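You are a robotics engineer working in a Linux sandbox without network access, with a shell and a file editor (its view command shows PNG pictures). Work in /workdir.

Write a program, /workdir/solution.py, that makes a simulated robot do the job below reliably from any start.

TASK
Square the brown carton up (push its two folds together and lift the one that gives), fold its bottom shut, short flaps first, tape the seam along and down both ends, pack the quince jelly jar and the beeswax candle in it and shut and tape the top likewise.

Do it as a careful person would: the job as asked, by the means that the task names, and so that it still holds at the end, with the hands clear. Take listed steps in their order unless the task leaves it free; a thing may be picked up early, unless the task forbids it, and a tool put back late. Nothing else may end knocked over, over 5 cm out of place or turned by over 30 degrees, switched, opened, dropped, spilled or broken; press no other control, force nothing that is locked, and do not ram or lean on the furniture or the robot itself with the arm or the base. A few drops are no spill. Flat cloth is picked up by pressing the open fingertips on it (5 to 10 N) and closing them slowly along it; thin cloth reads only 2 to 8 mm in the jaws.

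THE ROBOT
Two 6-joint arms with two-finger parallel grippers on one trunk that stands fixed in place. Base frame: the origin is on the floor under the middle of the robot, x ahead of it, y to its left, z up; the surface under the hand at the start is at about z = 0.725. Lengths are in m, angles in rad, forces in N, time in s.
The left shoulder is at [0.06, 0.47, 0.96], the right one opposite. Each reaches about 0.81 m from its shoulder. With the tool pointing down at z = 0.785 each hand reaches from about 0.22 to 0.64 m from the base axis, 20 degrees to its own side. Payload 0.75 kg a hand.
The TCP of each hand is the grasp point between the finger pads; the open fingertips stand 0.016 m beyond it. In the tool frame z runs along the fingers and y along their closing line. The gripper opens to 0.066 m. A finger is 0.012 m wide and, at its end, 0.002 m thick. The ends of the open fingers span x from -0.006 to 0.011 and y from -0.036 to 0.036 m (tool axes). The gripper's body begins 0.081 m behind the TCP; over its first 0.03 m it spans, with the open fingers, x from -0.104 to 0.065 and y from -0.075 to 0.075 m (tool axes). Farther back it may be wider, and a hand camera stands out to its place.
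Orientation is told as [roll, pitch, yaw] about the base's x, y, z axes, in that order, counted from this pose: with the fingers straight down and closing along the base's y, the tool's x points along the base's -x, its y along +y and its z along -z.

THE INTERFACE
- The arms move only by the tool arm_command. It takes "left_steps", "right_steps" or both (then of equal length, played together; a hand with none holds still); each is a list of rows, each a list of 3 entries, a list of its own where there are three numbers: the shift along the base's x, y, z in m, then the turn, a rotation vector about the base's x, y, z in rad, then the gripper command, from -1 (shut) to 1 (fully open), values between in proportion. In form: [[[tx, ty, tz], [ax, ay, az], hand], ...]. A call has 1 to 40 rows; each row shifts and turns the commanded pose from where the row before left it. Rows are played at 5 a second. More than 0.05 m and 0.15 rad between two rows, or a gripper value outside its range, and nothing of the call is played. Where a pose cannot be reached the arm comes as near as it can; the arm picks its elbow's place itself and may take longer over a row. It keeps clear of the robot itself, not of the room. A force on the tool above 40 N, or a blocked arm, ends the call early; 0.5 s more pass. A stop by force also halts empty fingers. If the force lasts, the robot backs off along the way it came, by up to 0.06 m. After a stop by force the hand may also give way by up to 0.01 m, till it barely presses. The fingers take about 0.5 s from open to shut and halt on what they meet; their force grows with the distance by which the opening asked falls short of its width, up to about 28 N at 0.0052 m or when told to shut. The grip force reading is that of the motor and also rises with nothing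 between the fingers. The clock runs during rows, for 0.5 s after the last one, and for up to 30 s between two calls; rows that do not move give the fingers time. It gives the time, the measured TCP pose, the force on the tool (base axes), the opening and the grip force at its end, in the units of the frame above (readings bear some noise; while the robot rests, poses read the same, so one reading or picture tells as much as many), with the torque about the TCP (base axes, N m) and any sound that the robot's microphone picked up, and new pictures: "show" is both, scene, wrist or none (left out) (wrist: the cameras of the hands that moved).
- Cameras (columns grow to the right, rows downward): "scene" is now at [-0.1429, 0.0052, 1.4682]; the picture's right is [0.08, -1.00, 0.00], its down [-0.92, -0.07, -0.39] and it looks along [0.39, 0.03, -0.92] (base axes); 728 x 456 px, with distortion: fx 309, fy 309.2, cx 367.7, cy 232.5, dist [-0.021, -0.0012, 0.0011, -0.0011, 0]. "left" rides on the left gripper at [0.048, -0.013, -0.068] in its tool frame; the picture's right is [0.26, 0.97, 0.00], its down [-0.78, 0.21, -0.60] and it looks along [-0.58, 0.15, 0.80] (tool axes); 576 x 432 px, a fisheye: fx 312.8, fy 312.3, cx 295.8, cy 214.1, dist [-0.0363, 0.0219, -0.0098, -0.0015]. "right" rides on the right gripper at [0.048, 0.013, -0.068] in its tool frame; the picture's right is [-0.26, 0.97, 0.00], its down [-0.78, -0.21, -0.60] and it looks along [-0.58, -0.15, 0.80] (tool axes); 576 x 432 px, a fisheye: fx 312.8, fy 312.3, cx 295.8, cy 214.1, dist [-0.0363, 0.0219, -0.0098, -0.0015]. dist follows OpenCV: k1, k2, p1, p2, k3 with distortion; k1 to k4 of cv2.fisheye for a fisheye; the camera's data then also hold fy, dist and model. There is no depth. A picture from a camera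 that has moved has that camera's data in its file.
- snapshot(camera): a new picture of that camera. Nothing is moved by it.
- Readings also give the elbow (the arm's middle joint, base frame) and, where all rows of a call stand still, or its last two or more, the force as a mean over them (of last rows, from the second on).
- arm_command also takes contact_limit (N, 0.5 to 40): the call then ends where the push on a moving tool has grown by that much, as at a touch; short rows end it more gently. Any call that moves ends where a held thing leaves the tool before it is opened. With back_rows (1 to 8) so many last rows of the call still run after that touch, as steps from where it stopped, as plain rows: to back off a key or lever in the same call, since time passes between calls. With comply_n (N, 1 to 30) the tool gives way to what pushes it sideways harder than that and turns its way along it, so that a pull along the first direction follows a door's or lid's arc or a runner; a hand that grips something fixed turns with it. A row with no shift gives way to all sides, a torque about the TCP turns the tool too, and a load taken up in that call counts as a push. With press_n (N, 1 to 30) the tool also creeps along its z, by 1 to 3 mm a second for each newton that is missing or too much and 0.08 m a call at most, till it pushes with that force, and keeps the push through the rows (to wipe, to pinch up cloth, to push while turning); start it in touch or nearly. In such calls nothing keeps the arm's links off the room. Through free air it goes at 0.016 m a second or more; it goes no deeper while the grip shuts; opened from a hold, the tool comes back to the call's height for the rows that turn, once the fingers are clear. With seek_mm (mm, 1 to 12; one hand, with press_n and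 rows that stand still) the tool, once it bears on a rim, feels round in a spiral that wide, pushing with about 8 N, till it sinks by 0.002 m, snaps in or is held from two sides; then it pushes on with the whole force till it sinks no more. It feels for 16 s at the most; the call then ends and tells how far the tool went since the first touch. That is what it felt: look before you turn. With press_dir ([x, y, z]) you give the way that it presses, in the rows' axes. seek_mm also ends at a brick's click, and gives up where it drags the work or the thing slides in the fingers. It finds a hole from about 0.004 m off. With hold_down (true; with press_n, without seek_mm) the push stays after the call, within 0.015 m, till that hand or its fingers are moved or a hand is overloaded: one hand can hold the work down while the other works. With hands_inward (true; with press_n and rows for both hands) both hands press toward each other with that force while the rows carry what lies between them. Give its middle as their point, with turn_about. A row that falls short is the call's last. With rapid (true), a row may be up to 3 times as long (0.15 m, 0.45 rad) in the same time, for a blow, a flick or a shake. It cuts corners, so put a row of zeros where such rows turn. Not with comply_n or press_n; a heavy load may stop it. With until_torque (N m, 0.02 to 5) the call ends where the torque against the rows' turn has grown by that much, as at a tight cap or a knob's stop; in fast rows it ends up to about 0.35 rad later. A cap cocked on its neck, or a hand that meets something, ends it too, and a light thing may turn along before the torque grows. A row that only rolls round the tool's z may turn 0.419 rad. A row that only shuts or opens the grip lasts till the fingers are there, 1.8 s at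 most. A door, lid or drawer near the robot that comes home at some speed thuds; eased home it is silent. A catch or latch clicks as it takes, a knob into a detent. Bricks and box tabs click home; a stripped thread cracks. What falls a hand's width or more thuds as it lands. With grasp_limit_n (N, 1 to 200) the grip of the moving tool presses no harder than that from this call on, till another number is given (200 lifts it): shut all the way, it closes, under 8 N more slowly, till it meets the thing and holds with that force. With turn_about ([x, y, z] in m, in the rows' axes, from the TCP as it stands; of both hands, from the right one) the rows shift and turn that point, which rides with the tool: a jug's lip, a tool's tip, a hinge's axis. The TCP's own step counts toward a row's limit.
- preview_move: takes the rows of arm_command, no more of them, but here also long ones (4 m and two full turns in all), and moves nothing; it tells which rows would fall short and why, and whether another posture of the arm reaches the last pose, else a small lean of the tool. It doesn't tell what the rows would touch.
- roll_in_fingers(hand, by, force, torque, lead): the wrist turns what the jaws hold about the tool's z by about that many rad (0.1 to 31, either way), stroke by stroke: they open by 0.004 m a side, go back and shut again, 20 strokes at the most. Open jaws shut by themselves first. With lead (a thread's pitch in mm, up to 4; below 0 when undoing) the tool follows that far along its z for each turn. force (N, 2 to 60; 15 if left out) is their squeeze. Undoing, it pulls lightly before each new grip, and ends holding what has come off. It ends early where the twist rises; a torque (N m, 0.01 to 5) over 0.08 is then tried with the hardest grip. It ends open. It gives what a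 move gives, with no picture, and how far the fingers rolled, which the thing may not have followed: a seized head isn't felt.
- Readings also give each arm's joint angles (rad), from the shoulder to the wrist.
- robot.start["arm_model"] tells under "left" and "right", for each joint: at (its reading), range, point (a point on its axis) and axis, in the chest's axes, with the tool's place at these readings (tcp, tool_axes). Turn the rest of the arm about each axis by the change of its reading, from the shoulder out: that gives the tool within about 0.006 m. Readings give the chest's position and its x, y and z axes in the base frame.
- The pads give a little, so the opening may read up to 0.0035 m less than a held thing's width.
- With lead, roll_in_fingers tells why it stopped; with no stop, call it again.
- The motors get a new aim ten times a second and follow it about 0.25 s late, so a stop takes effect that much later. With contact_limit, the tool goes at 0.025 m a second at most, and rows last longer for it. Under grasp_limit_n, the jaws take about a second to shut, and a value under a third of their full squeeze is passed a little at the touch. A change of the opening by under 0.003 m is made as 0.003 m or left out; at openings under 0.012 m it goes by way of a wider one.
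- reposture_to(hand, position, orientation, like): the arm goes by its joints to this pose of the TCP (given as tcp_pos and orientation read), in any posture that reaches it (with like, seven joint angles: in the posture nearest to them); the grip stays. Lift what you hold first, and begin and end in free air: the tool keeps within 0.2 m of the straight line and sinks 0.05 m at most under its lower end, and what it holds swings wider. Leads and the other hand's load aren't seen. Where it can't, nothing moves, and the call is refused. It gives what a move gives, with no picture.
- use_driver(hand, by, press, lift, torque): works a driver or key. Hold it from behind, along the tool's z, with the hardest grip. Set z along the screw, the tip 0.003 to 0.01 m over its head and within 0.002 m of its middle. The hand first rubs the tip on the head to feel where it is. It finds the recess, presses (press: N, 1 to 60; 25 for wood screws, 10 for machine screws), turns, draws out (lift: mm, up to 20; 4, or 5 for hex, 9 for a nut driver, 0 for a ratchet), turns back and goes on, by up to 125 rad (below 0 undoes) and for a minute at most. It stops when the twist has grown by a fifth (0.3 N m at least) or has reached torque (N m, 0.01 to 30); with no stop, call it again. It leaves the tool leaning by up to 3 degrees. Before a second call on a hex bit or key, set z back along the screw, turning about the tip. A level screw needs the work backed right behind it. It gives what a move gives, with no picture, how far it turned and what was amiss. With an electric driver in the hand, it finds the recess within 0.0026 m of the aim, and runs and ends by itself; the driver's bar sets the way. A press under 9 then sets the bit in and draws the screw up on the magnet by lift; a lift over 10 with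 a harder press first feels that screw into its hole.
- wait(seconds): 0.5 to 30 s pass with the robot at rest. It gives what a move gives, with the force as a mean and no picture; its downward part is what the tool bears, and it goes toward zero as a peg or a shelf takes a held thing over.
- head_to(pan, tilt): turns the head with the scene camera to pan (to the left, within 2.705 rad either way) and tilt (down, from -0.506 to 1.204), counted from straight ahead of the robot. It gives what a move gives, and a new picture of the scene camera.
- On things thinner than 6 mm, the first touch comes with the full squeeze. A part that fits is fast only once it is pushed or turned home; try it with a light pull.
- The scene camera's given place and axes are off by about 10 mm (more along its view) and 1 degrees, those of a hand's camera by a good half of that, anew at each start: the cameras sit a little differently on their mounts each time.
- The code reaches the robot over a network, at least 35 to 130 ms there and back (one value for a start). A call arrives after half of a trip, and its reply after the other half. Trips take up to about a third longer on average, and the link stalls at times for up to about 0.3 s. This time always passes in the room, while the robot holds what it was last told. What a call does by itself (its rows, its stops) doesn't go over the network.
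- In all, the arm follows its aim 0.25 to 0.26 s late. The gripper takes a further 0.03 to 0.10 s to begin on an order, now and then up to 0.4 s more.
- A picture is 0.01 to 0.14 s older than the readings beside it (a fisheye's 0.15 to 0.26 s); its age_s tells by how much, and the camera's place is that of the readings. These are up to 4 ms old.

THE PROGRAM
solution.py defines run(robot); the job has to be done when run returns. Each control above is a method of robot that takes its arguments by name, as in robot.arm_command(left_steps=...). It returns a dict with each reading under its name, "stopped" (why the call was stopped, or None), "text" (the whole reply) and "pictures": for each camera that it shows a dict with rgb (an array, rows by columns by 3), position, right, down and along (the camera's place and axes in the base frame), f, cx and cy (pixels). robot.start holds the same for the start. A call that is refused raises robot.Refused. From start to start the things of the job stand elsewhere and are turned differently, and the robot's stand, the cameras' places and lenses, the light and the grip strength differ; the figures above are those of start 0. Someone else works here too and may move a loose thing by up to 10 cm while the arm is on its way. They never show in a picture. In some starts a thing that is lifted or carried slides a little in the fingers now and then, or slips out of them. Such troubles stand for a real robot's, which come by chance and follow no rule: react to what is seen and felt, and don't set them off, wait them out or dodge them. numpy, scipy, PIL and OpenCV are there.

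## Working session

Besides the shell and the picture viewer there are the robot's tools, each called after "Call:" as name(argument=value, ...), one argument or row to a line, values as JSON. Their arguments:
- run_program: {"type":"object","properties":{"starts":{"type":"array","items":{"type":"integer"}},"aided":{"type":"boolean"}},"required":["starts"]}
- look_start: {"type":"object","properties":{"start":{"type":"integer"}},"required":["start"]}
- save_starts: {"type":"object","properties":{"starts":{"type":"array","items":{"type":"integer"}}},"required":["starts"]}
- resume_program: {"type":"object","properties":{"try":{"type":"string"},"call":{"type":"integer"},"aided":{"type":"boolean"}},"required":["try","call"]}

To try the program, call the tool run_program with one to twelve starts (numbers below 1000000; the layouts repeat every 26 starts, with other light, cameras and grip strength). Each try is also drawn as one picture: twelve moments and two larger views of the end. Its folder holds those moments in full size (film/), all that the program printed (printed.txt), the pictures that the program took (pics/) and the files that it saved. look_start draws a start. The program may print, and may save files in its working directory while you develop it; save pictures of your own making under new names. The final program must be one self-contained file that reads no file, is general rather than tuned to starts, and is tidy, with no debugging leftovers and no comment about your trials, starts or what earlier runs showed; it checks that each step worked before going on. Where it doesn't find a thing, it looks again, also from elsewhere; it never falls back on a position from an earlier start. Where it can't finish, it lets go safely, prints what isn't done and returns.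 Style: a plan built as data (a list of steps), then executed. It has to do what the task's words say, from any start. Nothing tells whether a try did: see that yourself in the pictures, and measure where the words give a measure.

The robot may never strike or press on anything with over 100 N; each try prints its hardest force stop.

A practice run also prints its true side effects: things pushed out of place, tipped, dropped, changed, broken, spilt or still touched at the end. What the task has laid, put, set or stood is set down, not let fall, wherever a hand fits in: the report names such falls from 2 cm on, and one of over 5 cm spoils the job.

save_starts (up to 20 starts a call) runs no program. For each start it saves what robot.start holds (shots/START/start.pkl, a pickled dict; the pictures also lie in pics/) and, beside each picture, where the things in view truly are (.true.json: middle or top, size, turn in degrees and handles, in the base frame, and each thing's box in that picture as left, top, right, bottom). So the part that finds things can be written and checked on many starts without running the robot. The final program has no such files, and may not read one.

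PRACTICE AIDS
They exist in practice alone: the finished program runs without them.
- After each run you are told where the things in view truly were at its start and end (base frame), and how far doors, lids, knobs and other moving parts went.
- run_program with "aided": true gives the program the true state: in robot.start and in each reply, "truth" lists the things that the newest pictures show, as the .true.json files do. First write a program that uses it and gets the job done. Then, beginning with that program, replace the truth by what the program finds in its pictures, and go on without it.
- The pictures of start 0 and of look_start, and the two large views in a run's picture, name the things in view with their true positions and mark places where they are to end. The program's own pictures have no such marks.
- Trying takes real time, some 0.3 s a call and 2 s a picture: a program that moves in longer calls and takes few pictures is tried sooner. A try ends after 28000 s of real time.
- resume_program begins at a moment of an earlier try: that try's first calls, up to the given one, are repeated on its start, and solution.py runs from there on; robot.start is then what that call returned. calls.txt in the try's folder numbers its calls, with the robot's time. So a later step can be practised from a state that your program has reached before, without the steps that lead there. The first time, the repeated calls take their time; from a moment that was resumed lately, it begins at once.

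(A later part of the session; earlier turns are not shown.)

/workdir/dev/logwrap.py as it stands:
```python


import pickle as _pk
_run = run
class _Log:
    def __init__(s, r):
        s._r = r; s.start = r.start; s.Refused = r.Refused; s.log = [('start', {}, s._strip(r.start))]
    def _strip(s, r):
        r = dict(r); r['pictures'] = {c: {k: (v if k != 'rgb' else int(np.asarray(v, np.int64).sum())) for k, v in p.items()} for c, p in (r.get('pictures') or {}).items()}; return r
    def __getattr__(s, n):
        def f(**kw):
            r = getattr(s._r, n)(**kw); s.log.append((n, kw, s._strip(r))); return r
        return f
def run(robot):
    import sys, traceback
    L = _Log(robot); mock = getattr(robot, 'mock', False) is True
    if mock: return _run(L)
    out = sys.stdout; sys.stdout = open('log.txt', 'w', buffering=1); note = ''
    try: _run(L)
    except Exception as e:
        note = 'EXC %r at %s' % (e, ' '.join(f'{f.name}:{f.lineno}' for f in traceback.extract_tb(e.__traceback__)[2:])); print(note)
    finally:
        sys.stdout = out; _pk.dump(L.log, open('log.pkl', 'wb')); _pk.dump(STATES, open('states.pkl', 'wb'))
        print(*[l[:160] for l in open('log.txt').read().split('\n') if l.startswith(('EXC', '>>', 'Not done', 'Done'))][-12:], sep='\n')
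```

```bash
cd /workdir/dev; ls -la; wc -l *.py; cat mk.sh
```

```text
total 232
drwxr-xr-x 3 agent agent  4096 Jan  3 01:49 .
drwxr-xr-x 8 agent agent  4096 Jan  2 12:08 ..
-rw-r--r-- 1 agent agent  8483 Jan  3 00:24 arms.py
-rw-r--r-- 1 agent agent  2264 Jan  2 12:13 cam.py
-rw-r--r-- 1 agent agent  1105 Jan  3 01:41 data.py
-rw-r--r-- 1 agent agent  4925 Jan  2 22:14 dbg.py
-rw-r--r-- 1 agent agent  4214 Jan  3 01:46 eye1.py
-rw-r--r-- 1 agent agent  8854 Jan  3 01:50 eye2.py
-rw-r--r-- 1 agent agent  1228 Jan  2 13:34 fric.py
-rw-r--r-- 1 agent agent   353 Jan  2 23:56 full.py
-rw-r--r-- 1 agent agent  2044 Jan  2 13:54 geo.py
-rw-r--r-- 1 agent agent  3261 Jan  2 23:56 job1.py
-rw-r--r-- 1 agent agent 10086 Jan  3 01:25 job2.py
-rw-r--r-- 1 agent agent  5028 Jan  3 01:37 job3.py
-rw-r--r-- 1 agent agent  8835 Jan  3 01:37 job4.py
-rw-r--r-- 1 agent agent  4016 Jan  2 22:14 job5.py
-rw-r--r-- 1 agent agent  2488 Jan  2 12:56 kin.py
-rw-r--r-- 1 agent agent   806 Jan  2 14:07 lg.py
-rw-r--r-- 1 agent agent  1181 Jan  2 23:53 logwrap.py
-rwxr-xr-x 1 agent agent   132 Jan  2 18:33 mk.sh
-rw-r--r-- 1 agent agent  5421 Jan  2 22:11 mock.py
-rw-r--r-- 1 agent agent  2060 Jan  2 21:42 model.py
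-rw-r--r-- 1 agent agent  1121 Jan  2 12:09 mont.py
drwxr-xr-x 2 agent agent  4096 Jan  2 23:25 old
-rw-r--r-- 1 agent agent 14189 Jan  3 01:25 ord.py
-rwxr-xr-x 1 agent agent   228 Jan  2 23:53 p.sh
-rw-r--r-- 1 agent agent   132 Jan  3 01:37 r1.py
-rw-r--r-- 1 agent agent   931 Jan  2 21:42 res.py
-rw-r--r-- 1 agent agent   413 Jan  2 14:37 rips.py
-rw-r--r-- 1 agent agent   985 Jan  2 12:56 stiff.py
-rw-r--r-- 1 agent agent  2632 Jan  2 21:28 t10.py
-rw-r--r-- 1 agent agent  1177 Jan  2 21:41 t11.py
-rw-r--r-- 1 agent agent  1496 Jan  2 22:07 t12.py
-rw-r--r-- 1 agent agent  1901 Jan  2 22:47 t13.py
-rw-r--r-- 1 agent agent   631 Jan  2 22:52 t14.py
-rw-r--r-- 1 agent agent  1681 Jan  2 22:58 t15.py
-rw-r--r-- 1 agent agent  1708 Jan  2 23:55 t16.py
-rw-r--r-- 1 agent agent  1685 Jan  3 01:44 t20.py
-rw-r--r-- 1 agent agent  1620 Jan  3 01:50 t21.py
-rw-r--r-- 1 agent agent  4521 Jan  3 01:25 t_job3.py
-rw-r--r-- 1 agent agent  3300 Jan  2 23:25 truth.py
-rw-r--r-- 1 agent agent  2972 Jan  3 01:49 vh.py
   194 arms.py
    37 cam.py
    18 data.py
    74 dbg.py
    85 eye1.py
   154 eye2.py
    23 fric.py
     3 full.py
    33 geo.py
    72 job1.py
   196 job2.py
    79 job3.py
   159 job4.py
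    70 job5.py
    44 kin.py
    10 lg.py
    24 logwrap.py
    85 mock.py
    50 model.py
    17 mont.py
     1 ord.py
     2 r1.py
    11 res.py
     7 rips.py
    21 stiff.py
    45 t10.py
    20 t11.py
    21 t12.py
    35 t13.py
    13 t14.py
    26 t15.py
    26 t16.py
    28 t20.py
    18 t21.py
    69 t_job3.py
    46 truth.py
    41 vh.py
  1857 total
#!/bin/bash
cd /workdir/dev; (echo "from scipy.spatial import cKDTree"; cat kin.py arms.py dbg.py "$@" logwrap.py) > ../solution.py
```

```bash
cd /workdir/dev; cat kin.py arms.py model.py truth.py
```

```text
import numpy as np
from scipy.spatial.transform import Rotation as Rot
R0 = np.diag([-1., 1., -1.])
X, Y, Z = np.eye(3)
rad = np.radians
def rpy2R(o): return Rot.from_euler('xyz', o).as_matrix() @ R0
def R2rpy(R): return Rot.from_matrix(R @ R0.T).as_euler('xyz')
def rot(v): return Rot.from_rotvec(v).as_matrix()
def rvec(R): return Rot.from_matrix(R).as_rotvec()
def unit(v):
    v = np.asarray(v, float); return v / np.linalg.norm(v)
def frame(z, y):
    z = unit(z); y = np.asarray(y, float); y = unit(y - z * (y @ z)); return np.column_stack([np.cross(y, z), y, z])
SH = {'left': np.array([0.06, 0.47, 0.96]), 'right': np.array([0.06, -0.47, 0.96])}
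LIM = np.array([[-3.054, 3.054], [-1.815, 1.2217], [0.035, 3.1067], [-3.054, 3.054], [-1.8326, 2.199], [-3.054, 3.054]])
def Ry(a): c, s = np.cos(a), np.sin(a); return np.array([[c, 0, s], [0, 1, 0], [-s, 0, c]])
def Rz(a): c, s = np.cos(a), np.sin(a); return np.array([[c, -s, 0], [s, c, 0], [0, 0, 1]])
def Rx(a): c, s = np.cos(a), np.sin(a); return np.array([[1, 0, 0], [0, c, -s], [0, s, c]])
def fk(h, q, full=False):
    g = 1 if h == 'right' else -1
    A = Rz(g * q[0]); B = A @ Ry(q[1]); el = SH[h] + B @ [0.06, 0, 0.3]
    C = B @ Ry(q[2]); D = C @ Rz(g * q[3]); wr = el + C @ [0, 0, 0.3]
    E = D @ Ry(q[4]); F = E @ Rz(g * q[5]); p = wr + F @ [0, 0, 0.2]
    if full: return p, F, [SH[h], SH[h], el, el, wr, wr], [g * Z, A[:, 1], A[:, 1], g * C[:, 2], D[:, 1], g * E[:, 2]]
    return p, F
def ik(h, p, R):
    g = 1 if h == 'right' else -1
    w = np.asarray(p) - 0.2 * R[:, 2] - SH[h]
    a = np.arctan2(w[1], w[0]); r = np.hypot(w[0], w[1]); d = np.linalg.norm(w); l1 = np.hypot(.06, .3); off = np.arctan2(.06, .3)
    c = (d * d - l1 * l1 - .09) / (2 * l1 * .3)
    if abs(c) > 1: return []
    e = np.arccos(c); q2 = np.arctan2(r, w[2]) - np.arctan2(.3 * np.sin(e), l1 + .3 * np.cos(e)) - off; q3 = e + off
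    M = (Rz(a) @ Ry(q2 + q3)).T @ R
    out = []
    for s in (1, -1):
        q5 = s * np.arccos(np.clip(M[2, 2], -1, 1)); q4 = np.arctan2(s * M[1, 2], s * M[0, 2]); q6 = np.arctan2(s * M[2, 1], -s * M[2, 0])
        out.append(np.array([g * a, q2, q3, g * q4, q5, g * q6]))
    return out
def margin(q): return np.min(np.minimum(q - LIM[:, 0], LIM[:, 1] - q))
def joints(L, h): return np.delete(np.array(L[h + '_joint angles']), 2)
KP = np.array([70., 250, 250, 80, 120, 15])
def jac(h, q):
    p, F, pts, axs = fk(h, q, True)
    return np.array([np.r_[np.cross(a, p - o), a] for o, a in zip(pts, axs)]).T
HANDS = ('left', 'right')
SIDE = {'left': -1, 'right': 1}
TABLE = 0.725
DRAG = np.array([.001, .012, .008, .003, .004, .005])
WRIST_BEND = np.eye(6)[4]


class Trouble(Exception):
    """A step did not work."""


class Way:
    """A pose of a hand, with the wrench that it is to exert there and its grip command."""

    def __init__(self, p, R, force=(0, 0, 0), grip=None, torque=(0, 0, 0)):
        self.p, self.R, self.grip = np.array(p, float), R, grip
        self.wrench = np.r_[force, torque].astype(float)

    def moved(self, shift=0., force=(0, 0, 0), grip=None):
        return Way(self.p + shift, self.R, force, grip)

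    def toward(self, other, k):
        mix = self.wrench + k * (other.wrench - self.wrench)
        R = rot(k * rvec(other.R @ self.R.T)) @ self.R
        return Way(self.p + k * (other.p - self.p), R, mix[:3], other.grip, mix[3:])

    @property
    def tip(self):
        return self.p + .016 * self.R[:, 2]


def tip_at(point, R, force=(0, 0, 0), grip=None):
    return Way(point - .016 * R[:, 2], R, force, grip)


def eased(hand, way, reach=.58):
    """The same place, with the tool leaning toward its shoulder as far as the reach demands."""
    R = way.R
    for _ in range(90):
        wrist = way.tip - .216 * R[:, 2] - SH[hand]
        if np.linalg.norm(wrist) <= reach:
            break
        R = rot(.015 * unit(np.cross(R[:, 2], wrist))) @ R
    return Way(way.tip - .016 * R[:, 2], R, way.wrench[:3], way.grip, way.wrench[3:])


def nearest_joints(hand, way, near, weights=1):
    options = [q for q in ik(hand, way.p, way.R) if margin(q) > 0]
    if not options:
        raise Trouble(f'the {hand} hand cannot reach {np.round(way.p, 3)}')
    return min(options, key=lambda q: np.abs(weights * (q - near)).sum())


class Arms:
    """Moves the hands along poses, leading the soft joints by their friction and their load."""

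    def __init__(self, robot):
        self.robot, self.last, self.sounds = robot, robot.start, []
        self.order, self.goal, self.q, self.lead, self.trim, self.grip, self.load = {}, {}, {}, {}, {}, {}, {}
        for h in HANDS:
            self.load[h] = None
            self.grip[h] = -1. if self.last[h + '_grasp_force'] > 5 else float(np.clip(self.opening(h) / .033 - 1, -1, 1))
            self.resync(h)

    def note(self, reply):
        if 'left_tcp_pos' in reply:
            self.last = reply
        self.sounds += str(reply.get('heard') or '').replace(',', ' ').split()
        return reply

    def at(self, h):
        return Way(self.last[h + '_tcp_pos'], rpy2R(self.last[h + '_orientation']))

    def opening(self, h):
        return self.last[h + '_opening']

    def force(self, h):
        return np.array(self.last[h + '_ft_force'])

    def resync(self, h, order=None):
        """Starts afresh from where the hand stands."""
        at = self.at(h)
        self.order[h] = order or at
        self.goal[h], self.q[h], self.lead[h], self.trim[h] = at, joints(self.last, h), np.zeros(6), np.zeros(6)

    def absorb_trim(self, h):
        """Keeps a share of the last trim for good: it tells of an offset of the commanded pose."""
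        d = .6 * self.trim[h]
        self.order[h] = Way(self.order[h].p - d[:3], rot(-d[3:]) @ self.order[h].R)
        self.trim[h] = np.zeros(6)

    def row(self, h, way):
        q = nearest_joints(h, way, self.q[h])
        if np.abs(q - self.q[h]).max() > .8:
            raise Trouble(f'the {h} wrist would have to flip at {np.round(way.p, 3)}')
        self.lead[h] = np.clip(self.lead[h] + 8 * (q - self.q[h]), -DRAG, DRAG)
        wrench = way.wrench.copy()
        if self.load[h] is not None:
            weight, centre = self.load[h]
            wrench += weight * np.r_[Z, np.cross(way.R @ centre, Z)]
        J = jac(h, q)
        give = J.T @ wrench / KP
        d = self.trim[h] + J @ (self.lead[h] + give * min(1., .105 / max(abs(give[0]), 1e-9)))
        shift = clipped(way.p + d[:3] - self.order[h].p, .0495)
        turn = clipped(rvec(rot(d[3:]) @ way.R @ self.order[h].R.T), .149)
        self.order[h] = Way(self.order[h].p + shift, rot(turn) @ self.order[h].R)
        self.goal[h], self.q[h] = way, q
        if way.grip is not None:
            self.grip[h] = float(way.grip)
        return [shift.tolist(), turn.tolist(), self.grip[h]]

    def move(self, ways, step=.03, turn=.11, keep_trim=False, **options):
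        """ways: for each hand a Way or a list of them. Tells whether a contact_limit ended it."""
        ways = {h: [self.goal[h]] + (w if isinstance(w, list) else [w]) for h, w in ways.items()}
        fine = {h: [] for h in ways}
        for legs in zip(*[zip(w, w[1:]) for w in ways.values()]):
            n = max(max(np.linalg.norm(b.p - a.p) / step, np.linalg.norm(rvec(b.R @ a.R.T)) / turn,
                        np.linalg.norm(b.wrench[:3] - a.wrench[:3]) / (400 * step)) for a, b in legs)
            n = max(1, int(np.ceil(n - 1e-6)))
            for h, (a, b) in zip(ways, legs):
                fine[h] += [eased(h, a.toward(b, k / n), .59) for k in range(1, n + 1)]
        for h in ways:
            q = self.q[h]
            for way in fine[h]:
                q = nearest_joints(h, way, q)
            if not keep_trim:
                self.absorb_trim(h)
        count = len(fine[h])
        for i in range(0, count, 40):
            rows = {h + '_steps': [self.row(h, way) for way in fine[h][i:i + 40]] for h in ways}
            reply = self.note(self.robot.arm_command(**rows, **options))
            why = reply['stopped'] or ('out of reach' if 'out of reach' in reply['text'] else None)
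            if why:
                for h in ways:
                    self.resync(h)
                if 'contact_limit' not in options:
                    raise Trouble(why)
                return True
        return False

    def settle(self, hands, within=.002, tries=3):
        """Trims the command till the hands, in free air, stand at their goals."""
        for _ in range(tries):
            off = [h for h in hands if np.linalg.norm(self.at(h).p - self.goal[h].p) > within]
            if not off:
                return
            for h in off:
                at, goal, J = self.at(h), self.goal[h], jac(h, self.q[h])
                miss = np.r_[clipped(goal.p - at.p, .015), clipped(rvec(goal.R @ at.R.T), .06)]
                turn = np.linalg.solve(J.T @ J + 1e-4 * np.eye(6), J.T @ miss)
                back = (turn * self.lead[h] < 0) & (np.abs(turn) > .002)
                self.lead[h] = np.where(back, .3 * self.lead[h], self.lead[h])
                self.trim[h] = self.trim[h] + .9 * miss
            self.move({h: self.goal[h] for h in off}, keep_trim=True)

    def place(self, ways, within=.002, **options):
        self.move(ways, **options)
        self.settle(ways, within)

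    def travel(self, ways, **options):
        """Goes by the joints, so that the wrists turn the way that they can."""
        ends = {h: nearest_joints(h, w, np.array([0, 0, 0, 0, 9, 0]), WRIST_BEND) for h, w in ways.items()}
        n = 1 + int(max(np.abs(q - self.q[h]).max() for h, q in ends.items()) / .25)
        legs = {h: [Way(*fk(h, self.q[h] + (q - self.q[h]) * k / n), grip=ways[h].grip) for k in range(1, n)] + [ways[h]]
                for h, q in ends.items()}
        self.move(legs, **options)

    def shift(self, h, shift, **options):
        return self.move({h: self.goal[h].moved(shift)}, **options)

    def touch(self, h, depth):
        """Lowers the hand till it meets something, and tells where its fingertips were then."""
        if not self.shift(h, -depth * Z, step=.004, contact_limit=4):
            raise Trouble(f'the {h} hand felt nothing beneath it')
        return self.at(h).tip

    def set_grip(self, grips, rows=4, **options):
        self.grip.update(grips)
        steps = {h + '_steps': [[[0, 0, 0], [0, 0, 0], float(g)]] * rows for h, g in grips.items()}
        if self.note(self.robot.arm_command(**steps, **options))['stopped']:
            for h in grips:
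                self.resync(h)

    def wait(self, seconds):
        self.note(self.robot.wait(seconds=seconds))

    def reposture(self, h, way, branch):
        q = ik(h, way.p, way.R)[0 if branch > 0 else 1]
        self.note(self.robot.reposture_to(hand=h, position=way.p.tolist(), orientation=R2rpy(way.R).tolist(), like=np.insert(q, 2, 0).tolist()))
        self.resync(h, way.moved())


def clipped(v, limit):
    return v * min(1., limit / max(np.linalg.norm(v), 1e-9))


LONG, WIDE, WALL, FLAP, CARD = .2, .129, .101, .066, .0035
BOARD_X = .2
HEIGHT = {'inverted': FLAP + WALL / 2, 'upright': .002 + WALL / 2}


def heading(yaw):
    return np.array([np.cos(yaw), np.sin(yaw), 0.])


def wrapped(angle):
    return (angle + np.pi) % (2 * np.pi) - np.pi


class Carton:
    """The carton lying, inverted or upright: its middle c, the way u of its long walls, d of its short walls
    and t of the end that is worked on. flaps: how far that end's left, right, near and far flaps are folded."""

    def __init__(self, stance, x, y, yaw, angle=np.pi / 2, flaps=(0, 0, 0, 0), taped=False):
        self.stance, self.x, self.y, self.yaw, self.angle = stance, x, y, yaw, angle
        self.flaps, self.taped = np.array(flaps, float), taped
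        self.u = heading(yaw)
        if stance == 'lying':
            self.d, self.t = np.cos(angle) * self.u + np.sin(angle) * Z, np.cross(self.u, Z)
            self.c = np.array([x, y, TABLE + CARD / 2 + WIDE / 2 * np.sin(angle)])
        else:
            self.d, self.t = heading(yaw + angle), Z
            self.c = np.array([x, y, TABLE + HEIGHT[stance]])
        self.top = self.c + WALL / 2 * self.t

    def but(self, **changes):
        names = 'stance', 'x', 'y', 'yaw', 'angle', 'flaps', 'taped'
        return Carton(**{**{name: getattr(self, name) for name in names}, **changes})

    def toward(self, other, k):
        return self.but(**{n: getattr(self, n) + k * (getattr(other, n) - getattr(self, n)) for n in ('x', 'y', 'yaw', 'angle')})

    def off(self, other):
        return np.linalg.norm(self.c - other.c) + .1 * abs(self.yaw - other.yaw)

    def fold(self, hand):
        return self.c + SIDE[hand] * (LONG / 2 * self.u + WIDE / 2 * self.d)

    def on_seam(self, ahead, up=0.):
        """Where the roller's middle is when it rolls on the seam, so far toward the near end."""
        return self.top - ahead * self.u + (CARD / 2 + ROLLER + up) * Z

    def on_end(self, side, down):
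        return self.top + side * (LONG / 2 + CARD + ROLLER) * self.u - down * Z
def rect_pts(c, size, yaw):
    A = Rz(rad(yaw)); g = np.array(np.meshgrid(np.linspace(-.5, .5, 30) * size[0], np.linspace(-.5, .5, 30) * size[1], [0])).reshape(3, -1).T
    return (np.array(c) + g @ A.T)[:, :2]
class Eyes:
    def __init__(s, arms): s.b = arms
    @property
    def mock(s): return getattr(s.b.robot._r, 'mock', 0) is True
    def begin(s):
        for pan, tilt in ((.6, 1.2), (-.6, 1.2), (0., 1.2), (0., .95)): s.b.note(s.b.robot.head_to(pan=pan, tilt=tilt))
    def carton(s, prior, **kw):
        b = s.b
        if s.mock and prior is not None and getattr(s, 'began', 0): c = prior
        else:
            b.snap(); c0, C, th = cpose(b); u, t = C[:, 0], C[:, 1]; d = np.cos(th) * u + np.sin(th) * C[:, 2]
            if prior is None: prior = Carton('lying', 0, 0, -np.pi / 2); s.began = 1
            if u @ prior.u < 0: u = -u
            if d @ (Z if prior.stance == 'lying' else prior.d) < 0: d = -d
            end = 'top' if t @ prior.t > 0 else 'bottom'
            if abs(t @ prior.t) < .7: print('WRONG STANCE', t); raise Trouble('stance')
            g = lambda k, i: rad(b.now[f'{k} {end} flap']['now']) if f'{k} {end} flap' in b.now else prior.flaps[i]
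            sh = ('left', 'right') if C[:, 0] @ u > 0 else ('right', 'left'); lo = ('front', 'back') if C[:, 2] @ d > 0 else ('back', 'front')
            c = prior.but(x=c0[0], y=c0[1], yaw=np.arctan2(u[1], u[0]), angle=np.arccos(u @ d), flaps=[g(k, i) for i, k in enumerate(sh + lo)])
            print('   carton', c.stance, c0, 'yaw %.1f angle %.1f' % (np.degrees(c.yaw), np.degrees(c.angle)), np.degrees(c.flaps).round())
        return c
    def gun(s):
        if not s.mock: s.b.snap(say=False)
        g = s.b.T.get('green tape gun') or {'handles': [[.27, -.38, .754]], 'yaw': 0}
        A = Rz(rad(g['yaw'])); return np.array(g['handles'][0]) + A @ [.234, -.034, 0], rad(g['yaw'])
    def held_gun(s, origin, axes):
        if s.mock: return origin, axes
        b = s.b; b.snap(say=False)
        g = b.T['green tape gun']; d = unit(np.array(g['centre']) - g['handles'][0]); a = b.at('right')
        y = -a.R[:, 1]; z = unit(np.cross(d, y)); x = rot(-z * np.arcsin(.185)) @ d
        o = np.array(g['handles'][0]) + .237 * x - .0275 * np.cross(z, x) + .0055 * z; A = np.column_stack([x, np.cross(z, x), z])
        print('   gun seen', 'green tape gun' in b.now, 'off', np.round((o - origin) @ axes * 1000), np.degrees(rvec(axes.T @ A)).round(1))
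        return o, A
    def item(s, name):
        if not s.mock: s.b.snap(say=False)
        return np.array(s.b.T[name]['centre'])
    def clutter(s):
        T = s.b.T; o, yaw = s.gun(); a = np.linspace(0, 2 * np.pi, 24); ring = np.c_[np.cos(a), np.sin(a)]
        l = T.get('carton leaflet') or {'centre': [.7, 0, 0], 'size': [.42, .193], 'yaw': -90}
        leaf = rect_pts(l['centre'], l['size'], l['yaw']); tray = rect_pts(T['gift tray']['centre'], T['gift tray']['size'], T['gift tray']['yaw'])
        g = np.vstack([[-.11, .058] + .055 * ring, .012 * ring, np.linspace([-.295, .045], [-.17, .045], 10), np.linspace([-.07, .09], [-.01, .026], 8)])
        tall = np.vstack([leaf, o[:2] + g @ Rz(yaw)[:2, :2].T] + [T[n]['centre'][:2] + .025 * ring for n in ('quince jelly jar', 'beeswax candle')])
        return np.vstack([tall, tray]), tall
```

```bash
cd /workdir/dev; cat job1.py job2.py job3.py
```

```text
REST = {h: Way([.35, -SIDE[h] * .42, .98], R0) for h in HANDS}


def squaring_room(flat, low, tall):
    """The room round the flat carton, and the room for the hands at its folds."""
    rim = [(a, b) for a in np.linspace(-.168, .168, 17) for b in (-.117, .117)]
    rim += [(a, b) for a in (-.168, .168) for b in np.linspace(-.1, .1, 11)]
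    hands = [(a, b) for a in (-.2, -.23, -.26, -.295) for b in (-.03, 0, .03)] + [(a, b) for a in (.2, .235) for b in (-.02, .02)]
    axes = np.array([flat.u, flat.t])[:, :2]
    return low.query(flat.c[:2] + np.array(rim) @ axes)[0].min(), tall.query(flat.c[:2] + np.array(hands) @ axes)[0].min()


def squaring_place(flat, low, tall):
    """Where the flat carton has room to be squared and then taken by its near flaps."""
    low, tall = cKDTree(low), cKDTree(tall)
    ranked = []
    for x in np.arange(.38, .475, .01):
        for y in np.arange(-.08, .045, .01):
            for yaw in rad(np.arange(-115, -64, 5)):
                place = flat.but(x=x, y=y, yaw=yaw)
                rim, hands = squaring_room(place, low, tall)
                nearest = x - .045 * np.cos(yaw) - .1 * abs(np.cos(yaw))
                cost = 10 * max(0, .015 - rim) + 10 * max(0, .025 - hands) + max(0, .44 - nearest) + .05 * flat.off(place)
                ranked.append((cost, len(ranked), place))
    at_start = squaring_room(flat, low, tall)[0]

    def with_the_way(entry):
        rim = min(squaring_room(flat.toward(entry[2], k), low, tall)[0] for k in (.2, .4, .6, .8))
        return entry[0] + 5 * max(0, min(.012, at_start) - rim)
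    return min(sorted(ranked)[:60], key=with_the_way)[2]


TAPING = {'inverted': dict(x=.395, y=-.06, yaw=rad(-36)), 'upright': dict(x=.425, y=-.055, yaw=rad(-36))}


def carried(held, carton, place, lift):
    """The poses of hands that hold the standing carton, once it is at another place."""
    A = Rz(place.yaw - carton.yaw)
    return {h: Way(place.c + A @ (way.p - carton.c) + lift * Z, A @ way.R) for h, way in held.items()}


FLIPPED = Rz(np.pi) @ R0
GUN_GRIP, GUN_NOSE, GUN_MASS = np.array([-.2, .034, -.007]), np.array([.01, .034, -.029]), np.array([-.125, .045, 0])
GUN_WEIGHT, SWIVEL, NEAR_LEAN, ROLLER, CELL = 4.4, 38, 54, .012, LONG / 12


def gun_in_hand(swivel):
    """The gun's roller and axes in the tool's frame, when it has swivelled so many degrees between the pads."""
    axes = (Ry(-rad(swivel)) @ FLIPPED).T
    return -axes @ GUN_GRIP, axes


def gun_raised(roller, yaw, angle, turn=0., lift=0.):
    """The gun's roller and axes, once it is tipped up over its nose from where it lies."""
    axes = Rz(yaw + rad(turn)) @ Ry(rad(angle))
    return roller + Rz(yaw) @ GUN_NOSE - axes @ GUN_NOSE + lift * (Z - .7 * X), axes


def gun_rolling(way, lean):
    """The gun's axes as it rolls along a level way, its handle leaning ahead."""
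    down, across = -np.cos(rad(lean)) * Z - np.sin(rad(lean)) * way, np.cross(Z, way)
    return np.column_stack([down, np.cross(across, down), across])


def holding(roller, axes, in_hand, force=(0, 0, 0), grip=None):
    R = axes @ in_hand[1].T
    arm = R @ in_hand[0]
    return Way(roller - arm, R, force, grip, np.cross(arm, force))
SQUEEZE = 8
ITEMS, TRAY = {'quince jelly jar': .066, 'beeswax candle': .061}, .73


def leaning(lean, toward, closing):
    """A tool that points down, and by lean toward a level direction."""
    return frame(np.sin(lean) * toward - np.cos(lean) * Z, closing)


def in_turn(stages):
    """From a list of poses for both hands to a list of poses for each."""
    return {h: [stage[h] for stage in stages] for h in stages[0]}


def rolled(hand, point, R):
    """Of the two rolls of a tool, the one that keeps its wrist from the limits."""
    def strain(R):
        way = eased(hand, tip_at(point, R))
        return abs(ik(hand, way.p, way.R)[0][5] - .5)
    return min((R, R @ Rz(np.pi)), key=strain)


class Job:
    def __init__(self, robot):
        self.arms = Dbg(robot)
        self.eyes = Eyes(self.arms)
        self.carton = None

    def rest(self, hands=HANDS):
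        arms = self.arms
        arms.move({h: eased(h, arms.goal[h].moved(max(0, .97 - arms.goal[h].p[2]) * Z)) for h in hands})
        arms.travel({h: REST[h] for h in hands})

    def look(self, **changes):
        self.carton = self.eyes.carton(self.carton and self.carton.but(**changes))
        self.arms.world(carton=self.carton)  #D
        return self.carton

    def hover(self, poses):
        """Brings the hands to poses(carton), and follows if the carton has been moved meanwhile."""
        for _ in range(4):
            before = self.carton
            self.arms.travel(poses(before))
            if self.look().off(before) < .012:
                return self.carton
        raise Trouble('the carton does not stay in one place')

    def begin(self):
        self.rest()
        self.eyes.begin()
        self.look()

    def drag_flat(self, place):
        arms = self.arms

        def on(flat, h, z, force=(0, 0, 0)):
            return tip_at(np.r_[(flat.c + SIDE[h] * .1 * flat.u)[:2], z], frame(-Z, -flat.u), force, -1)
        flat = self.hover(lambda flat: {h: on(flat, h, TABLE + .1) for h in HANDS})
        arms.place({h: on(flat, h, TABLE + .028) for h in HANDS}, .003)
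        level = {h: arms.touch(h, .035)[2] for h in HANDS}
        pull = {h: 2.5 * unit(on(place, h, 0).p - on(flat, h, 0).p + 1e-6) for h in HANDS}
        arms.move({h: [on(flat, h, level[h], -6 * Z)] + [on(flat.toward(place, k), h, level[h], pull[h] - 6 * Z) for k in np.linspace(.05, 1, 6)]
                   + [on(place, h, level[h], -4 * Z), on(place, h, level[h] + .01), on(place, h, TABLE + .1)] for h in HANDS}, step=.012, turn=.06)
        self.look(x=place.x, y=place.y, yaw=place.yaw)

    def push_folds(self, lifts):
        """Pushes the two folds together and lifts the right one. lifts: the fingertips' heights over the table;
        it opens best where they meet the folds between the two layers."""
        arms = self.arms

        def poke(flat, h, point, force=(0, 0, 0), roll=0.):
            """The left hand pushes with its shut fingers, the right one with the outer of its open ones."""
            if h == 'left':
                R = leaning(rad(33 + 10 * roll), flat.u, -flat.u) @ Rz(roll * np.pi / 2)
                return tip_at(point + roll * (.006 * Z - .006 * flat.u), R, force, -1)
            R = leaning(rad(18), -flat.u, -flat.u)
            return tip_at(point + .033 * R[:, 1], R, force, 1)

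        def beside(flat, h, out, z):
            return np.r_[(flat.fold(h) + SIDE[h] * out * flat.u)[:2], z]

        def tips():
            return {h: arms.at(h).tip - (h == 'right') * .033 * arms.at(h).R[:, 1] for h in HANDS}

        def span():
            return np.linalg.norm(tips()['right'] - tips()['left'])
        flat = self.hover(lambda flat: {h: poke(flat, h, beside(flat, h, .012, TABLE + .11)) for h in HANDS})
        u, begun = flat.u, flat.angle
        arms.place({h: poke(flat, h, beside(flat, h, .016, TABLE + .02)) for h in HANDS}, .003, step=.02)
        level = {h: arms.touch(h, .04)[2] - poke(flat, h, 0 * Z).tip[2] + lifts[h] for h in HANDS}
        level['right'] += max(0, WIDE * np.sin(begun) - .016)
        print(level)  #D
        arms.place({h: poke(flat, h, beside(flat, h, .014, level[h])) for h in HANDS}, .001, step=.005)
        arms.show('ready')  #D
        down = {'left': .7 * Z, 'right': 0 * Z}
        arms.move({h: [poke(flat, h, beside(flat, h, out, level[h]), -SIDE[h] * force * u - down[h]) for out, force in ((.012, 0), (0, 1), (0, 6))]
                   for h in HANDS}, step=.004)
        arms.show('pressed')
        start, first_span = tips(), span()
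        print('span', first_span)  #D

        def raised(angle, force, roll=0.):
            angle = max(rad(angle), begun)
            lift = WIDE * ((np.cos(angle) - np.cos(begun)) * u + (np.sin(angle) - np.sin(begun)) * Z)
            along = unit(LONG * u + WIDE * (np.cos(angle) * u + np.sin(angle) * Z))
            return {'left': poke(flat, 'left', np.r_[start['left'][:2], level['left']], force * (along @ u) * u - (1 - roll) * down['left'], roll),
                    'right': poke(flat, 'right', np.r_[start['right'][:2], level['right']] + lift, -force * along)}

        def gives():
            if begun > rad(20) or self.eyes.mock:
                return True
            for angle, force in ((7, 18), (14, 17), (25, 15), (35, 11)):
                if abs(span() - LONG - WIDE) > .022:
                    return False
                arms.move(raised(angle, force), step=.008)
                arms.show(str(angle)); arms.snap(); print(first_span - span())  #D
            return first_span - span() > .007
        gave = gives()
        if gave:
            arms.move(in_turn([raised(48, 7), raised(60, 6), raised(62, 6, .5), raised(64, 6, 1)]), step=.008)
            arms.show('rolled'); arms.snap()  #D
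            arms.move(in_turn([raised(a, 6, 1) for a in (76, 88, 100)]), step=.008)
            arms.show('up'); arms.snap()  #D
            arms.move(in_turn([raised(a, 5, 1) for a in (108, 115)]), step=.008)
            arms.show('up'); arms.snap()  #D
            arms.wait(6)
            arms.move(in_turn([raised(100, 3, 1), raised(85, 2, 1), raised(70, 0, 1)]), step=.008)
        else:
            arms.move({h: arms.at(h).moved(SIDE[h] * .005 * u) for h in HANDS}, step=.008)
        arms.move({h: [arms.goal[h].moved(SIDE[h] * .015 * u), arms.goal[h].moved(SIDE[h] * .02 * u + .1 * Z)] for h in HANDS}, step=.015)
        self.look(angle=rad(66) if gave else begun)

    def square(self):
        for left, right in ((.0015, .007), (.001, .006), (.0015, .0085), (.003, .007), (.001, .005)):
            for _ in range(3 * (self.carton.angle < rad(20))):
                place = squaring_place(self.carton, *self.eyes.clutter())
                if self.carton.off(place) < .014:
                    break
                self.drag_flat(place)
            self.push_folds({'left': left, 'right': right})
            print('>> try', left, right, np.degrees(self.carton.angle).round())  #D
            if self.carton.angle > rad(52):
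                return
        raise Trouble('the carton would not open')

    def nudge(self, place):
        """Pushes the lying carton by the near edge of its upper flap."""
        arms = self.arms

        def behind(tube, h, gap, up=0.):
            edge = tube.c + WIDE / 2 * tube.d + (WALL / 2 + FLAP + .01 + gap) * tube.t + SIDE[h] * .085 * tube.u
            return tip_at(edge + (up - .015) * Z, frame(-Z, -tube.u), grip=-1)
        tube = self.hover(lambda tube: {h: behind(tube, h, .015, .06) for h in HANDS})
        arms.place({h: behind(tube, h, .015) for h in HANDS}, .004)
        arms.move({h: [behind(tube.toward(place, k), h, 0) for k in np.linspace(0, 1, 5)] + [behind(place, h, .015), behind(place, h, .015, .06)]
                   for h in HANDS}, step=.01, turn=.06)
        self.look(x=place.x, y=place.y, yaw=place.yaw)

    def stand(self, stance, place=(.33, 0.)):
        """Takes the lying carton by its near short flaps and stands it on its far end."""
        arms = self.arms
        for _ in range(3):
            tube = self.carton
            if tube.x - .1 * abs(np.cos(tube.yaw)) > .425:
                break
            self.nudge(tube.but(x=max(.445, tube.x + .02), yaw=-np.pi / 2))

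        def pinch(tube, h, lean=50, deep=.032, up=-.024, grip=None, c=None, turn=0.):
            R, A = leaning(rad(lean), -tube.t, -tube.u), rot(-turn * tube.u)
            tip = SIDE[h] * (LONG + CARD) / 2 * tube.u + (WALL / 2 + FLAP - deep) * tube.t + up * tube.d
            return tip_at((tube.c if c is None else c) + A @ tip, A @ R, grip=grip)
        self.rest()
        tube = self.hover(lambda tube: {h: pinch(tube, h, 25, -.025, .015).moved(.09 * Z, grip=1) for h in HANDS})
        arms.place({h: pinch(tube, h, 25, -.025, .015) for h in HANDS}, .004)
        arms.place({h: [pinch(tube, h, *stage) for stage in ((28, -.012, .003), (32, 0, -.008), (39, .012, -.018), (45, .022, -.023), ())]
                    for h in HANDS}, .003, step=.01, turn=.06)
        arms.set_grip({h: -1 for h in HANDS}, 6)
        arms.show('pinch'); arms.snap()  #D
        if not all(.001 < arms.opening(h) < .008 for h in HANDS) and not self.eyes.mock:
            raise Trouble('the flaps were missed')
        goal = Carton(stance, *place, -np.pi / 2)
        square = tube.but(angle=np.pi / 2)

        def carried(k, z):
            return {h: pinch(square.toward(square.but(yaw=goal.yaw), k), h, c=np.r_[(tube.c + k * (goal.c - tube.c))[:2], z], turn=k * np.pi / 2)
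                    for h in HANDS}
        high = TABLE + .15
        arms.move(in_turn([carried(0, square.c[2] + .03)] + [carried(k, min(high, square.c[2] + .04 + .2 * k)) for k in np.linspace(.1, 1, 10)]), step=.012, turn=.06)
        arms.settle(HANDS, .003)
        arms.show('turned'); arms.snap()  #D
        arms.move(carried(1, goal.c[2] - .025), step=.005, contact_limit=7)
        arms.show('down'); arms.snap()  #D
        arms.set_grip({h: .3 for h in HANDS})
        arms.move({h: eased(h, arms.goal[h].moved(.06 * Z - .02 * arms.goal[h].R[:, 2])) for h in HANDS}, step=.015)
        self.carton = goal
        arms.world(carton=goal)  #D
        self.rest()
        self.look()

    def fold_short(self):
        """Creases the two short flaps against their walls and, holding them so, turns the carton for taping."""
        arms = self.arms

        def arc(box, h, angle, force=0., radius=.045):
            out, angle = SIDE[h] * box.u, rad(angle)
            R = rolled(h, box.top + LONG / 2 * out + .04 * Z, leaning(rad(8), -out, box.u))
            inward = -np.cos(angle) * out - np.sin(angle) * Z
            on_flap = box.top - .004 * Z + (LONG / 2 - radius * np.sin(angle)) * out + radius * np.cos(angle) * Z
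            return tip_at(on_flap - .004 * inward - .012 * R[:, 0] + .034 * np.sign(R[:, 1] @ out) * R[:, 1], R, force * inward, 1)
        box = self.hover(lambda box: {h: arc(box, h, -20, radius=.1) for h in HANDS})
        arms.place({h: arc(box, h, -25) for h in HANDS}, .003)
        arms.move({h: [arc(box, h, a, 4 * (a > 0)) for a in np.linspace(-10, 125, 10)] + [arc(box, h, 125)] for h in HANDS}, step=.008)
        arms.show('in'); arms.snap()  #D
        for grip in (0, -.5, -1):
            arms.set_grip({h: grip for h in HANDS}, 5, grasp_limit_n=15)
        arms.show('creased'); arms.snap()  #D
        place, held = box.but(angle=np.pi / 2, **TAPING[box.stance]), {h: arms.at(h) for h in HANDS}
        if not all(.003 < arms.opening(h) < .02 for h in HANDS) and not self.eyes.mock:
            place = box
        arms.move(in_turn([carried(held, box, box.toward(place, k), .01) for k in np.linspace(0, 1, 7)] + [carried(held, box, place, -.002)]), step=.012, turn=.06)
        arms.show('carried'); arms.snap()  #D
        arms.set_grip({h: .4 for h in HANDS}, 3, grasp_limit_n=200)
        arms.move({h: [arms.goal[h].moved(.02 * Z, grip=.7), eased(h, arms.goal[h].moved(.11 * Z))] for h in HANDS}, step=.015)
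        self.carton = place.but(flaps=rad([100, 100, 0, 0]))
        self.rest()
        self.look()

    def fold_long(self):
        """Creases one long flap after the other, the second hand backing the carton."""
        arms = self.arms

        def arc(box, h, angle, force=0., radius=.05, push=0.):
            out, angle = -SIDE[h] * box.d, rad(angle)
            R = rolled(h, box.top + WIDE / 2 * out + .04 * Z, leaning(rad(41 - 5 * SIDE[h]), -out, box.d))
            inward = -np.cos(angle) * out - np.sin(angle) * Z
            on_flap = box.top + (WIDE / 2 - radius * np.sin(angle)) * out + radius * np.cos(angle) * Z
            return eased(h, tip_at(on_flap - .004 * inward, R, force * inward - push * out, -1))

        def crease(h, backing):
            """Follows the flap round, pushing the harder the less it gives."""
            angle, force = 0., 5.
            arms.move({h: arc(box, h, 0, 1), **backing(1)}, step=.006)
            for _ in range(16):
                arms.move({h: arc(box, h, angle + 14, force), **backing(force * np.cos(rad(angle)))}, step=.006)
                tip = arms.at(h).tip - box.top
                reached = np.degrees(np.arctan2(WIDE / 2 + .004 + SIDE[h] * tip @ box.d, tip[2]))
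                print('crease', h, round(reached), round(np.hypot(WIDE / 2 + SIDE[h] * tip @ box.d, tip[2]), 3), force)  #D
                force = min(force + 2.5, 15) if reached < angle + 8 else max(force - 1, 6)
                angle = max(angle, reached)
                if angle > 60:
                    return arms.move(in_turn([{h: arc(box, h, a, f), **backing(0)} for a, f in ((80, 7), (90, 8), (90, 13))]), step=.006)
            raise Trouble('a long flap would not fold')
        box = self.hover(lambda box: {h: arc(box, h, -25, radius=.1) for h in HANDS})
        beside = arc(box, 'left', 0, radius=.015).moved(.018 * box.d)
        arms.place({'right': arc(box, 'right', -20), 'left': beside}, .003)
        crease('right', lambda force: {'left': arc(box, 'left', 0, force, .015)})
        arms.show('one'); arms.snap()  #D
        arms.place({'left': [beside, arc(box, 'left', -20)]}, .003, step=.01)
        crease('left', lambda force: {'right': arc(box, 'right', 90, 13, push=.7 * force)})
        arms.show('two'); arms.snap()  #D
        arms.wait(3)
        arms.move({h: [arc(box, h, 90, 5), arc(box, h, 50), eased(h, arc(box, h, 40).moved(.05 * Z - SIDE[h] * .05 * box.d))] for h in HANDS}, step=.015)
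        self.rest()
        self.look(flaps=rad([100, 100, 55, 55]))

    def hold_shut(self):
        """The left hand presses both long flaps down, astride the seam near its end."""
        arms = self.arms

        def astride(box, z, force=0., grip=1):
            return {'left': tip_at(box.top - .06 * box.u + z * Z, leaning(rad(25), box.u, -box.d), -force * Z, grip)}
        box = self.hover(lambda box: astride(box, .1))
        arms.place(astride(box, .05))
        arms.move(in_turn([astride(box, *stage) for stage in ((.024, 0, 1), (.022, 8, .9), (.016, 15, .7), (.008, 18, .5), (0, 18, .3))]), step=.006)
        arms.move(astride(box, arms.at('left').tip[2] - box.top[2], 20, .1), step=.006)
        arms.show('hold', 'left')  #D
        self.look(flaps=rad([100, 100, 90, 90]))
```

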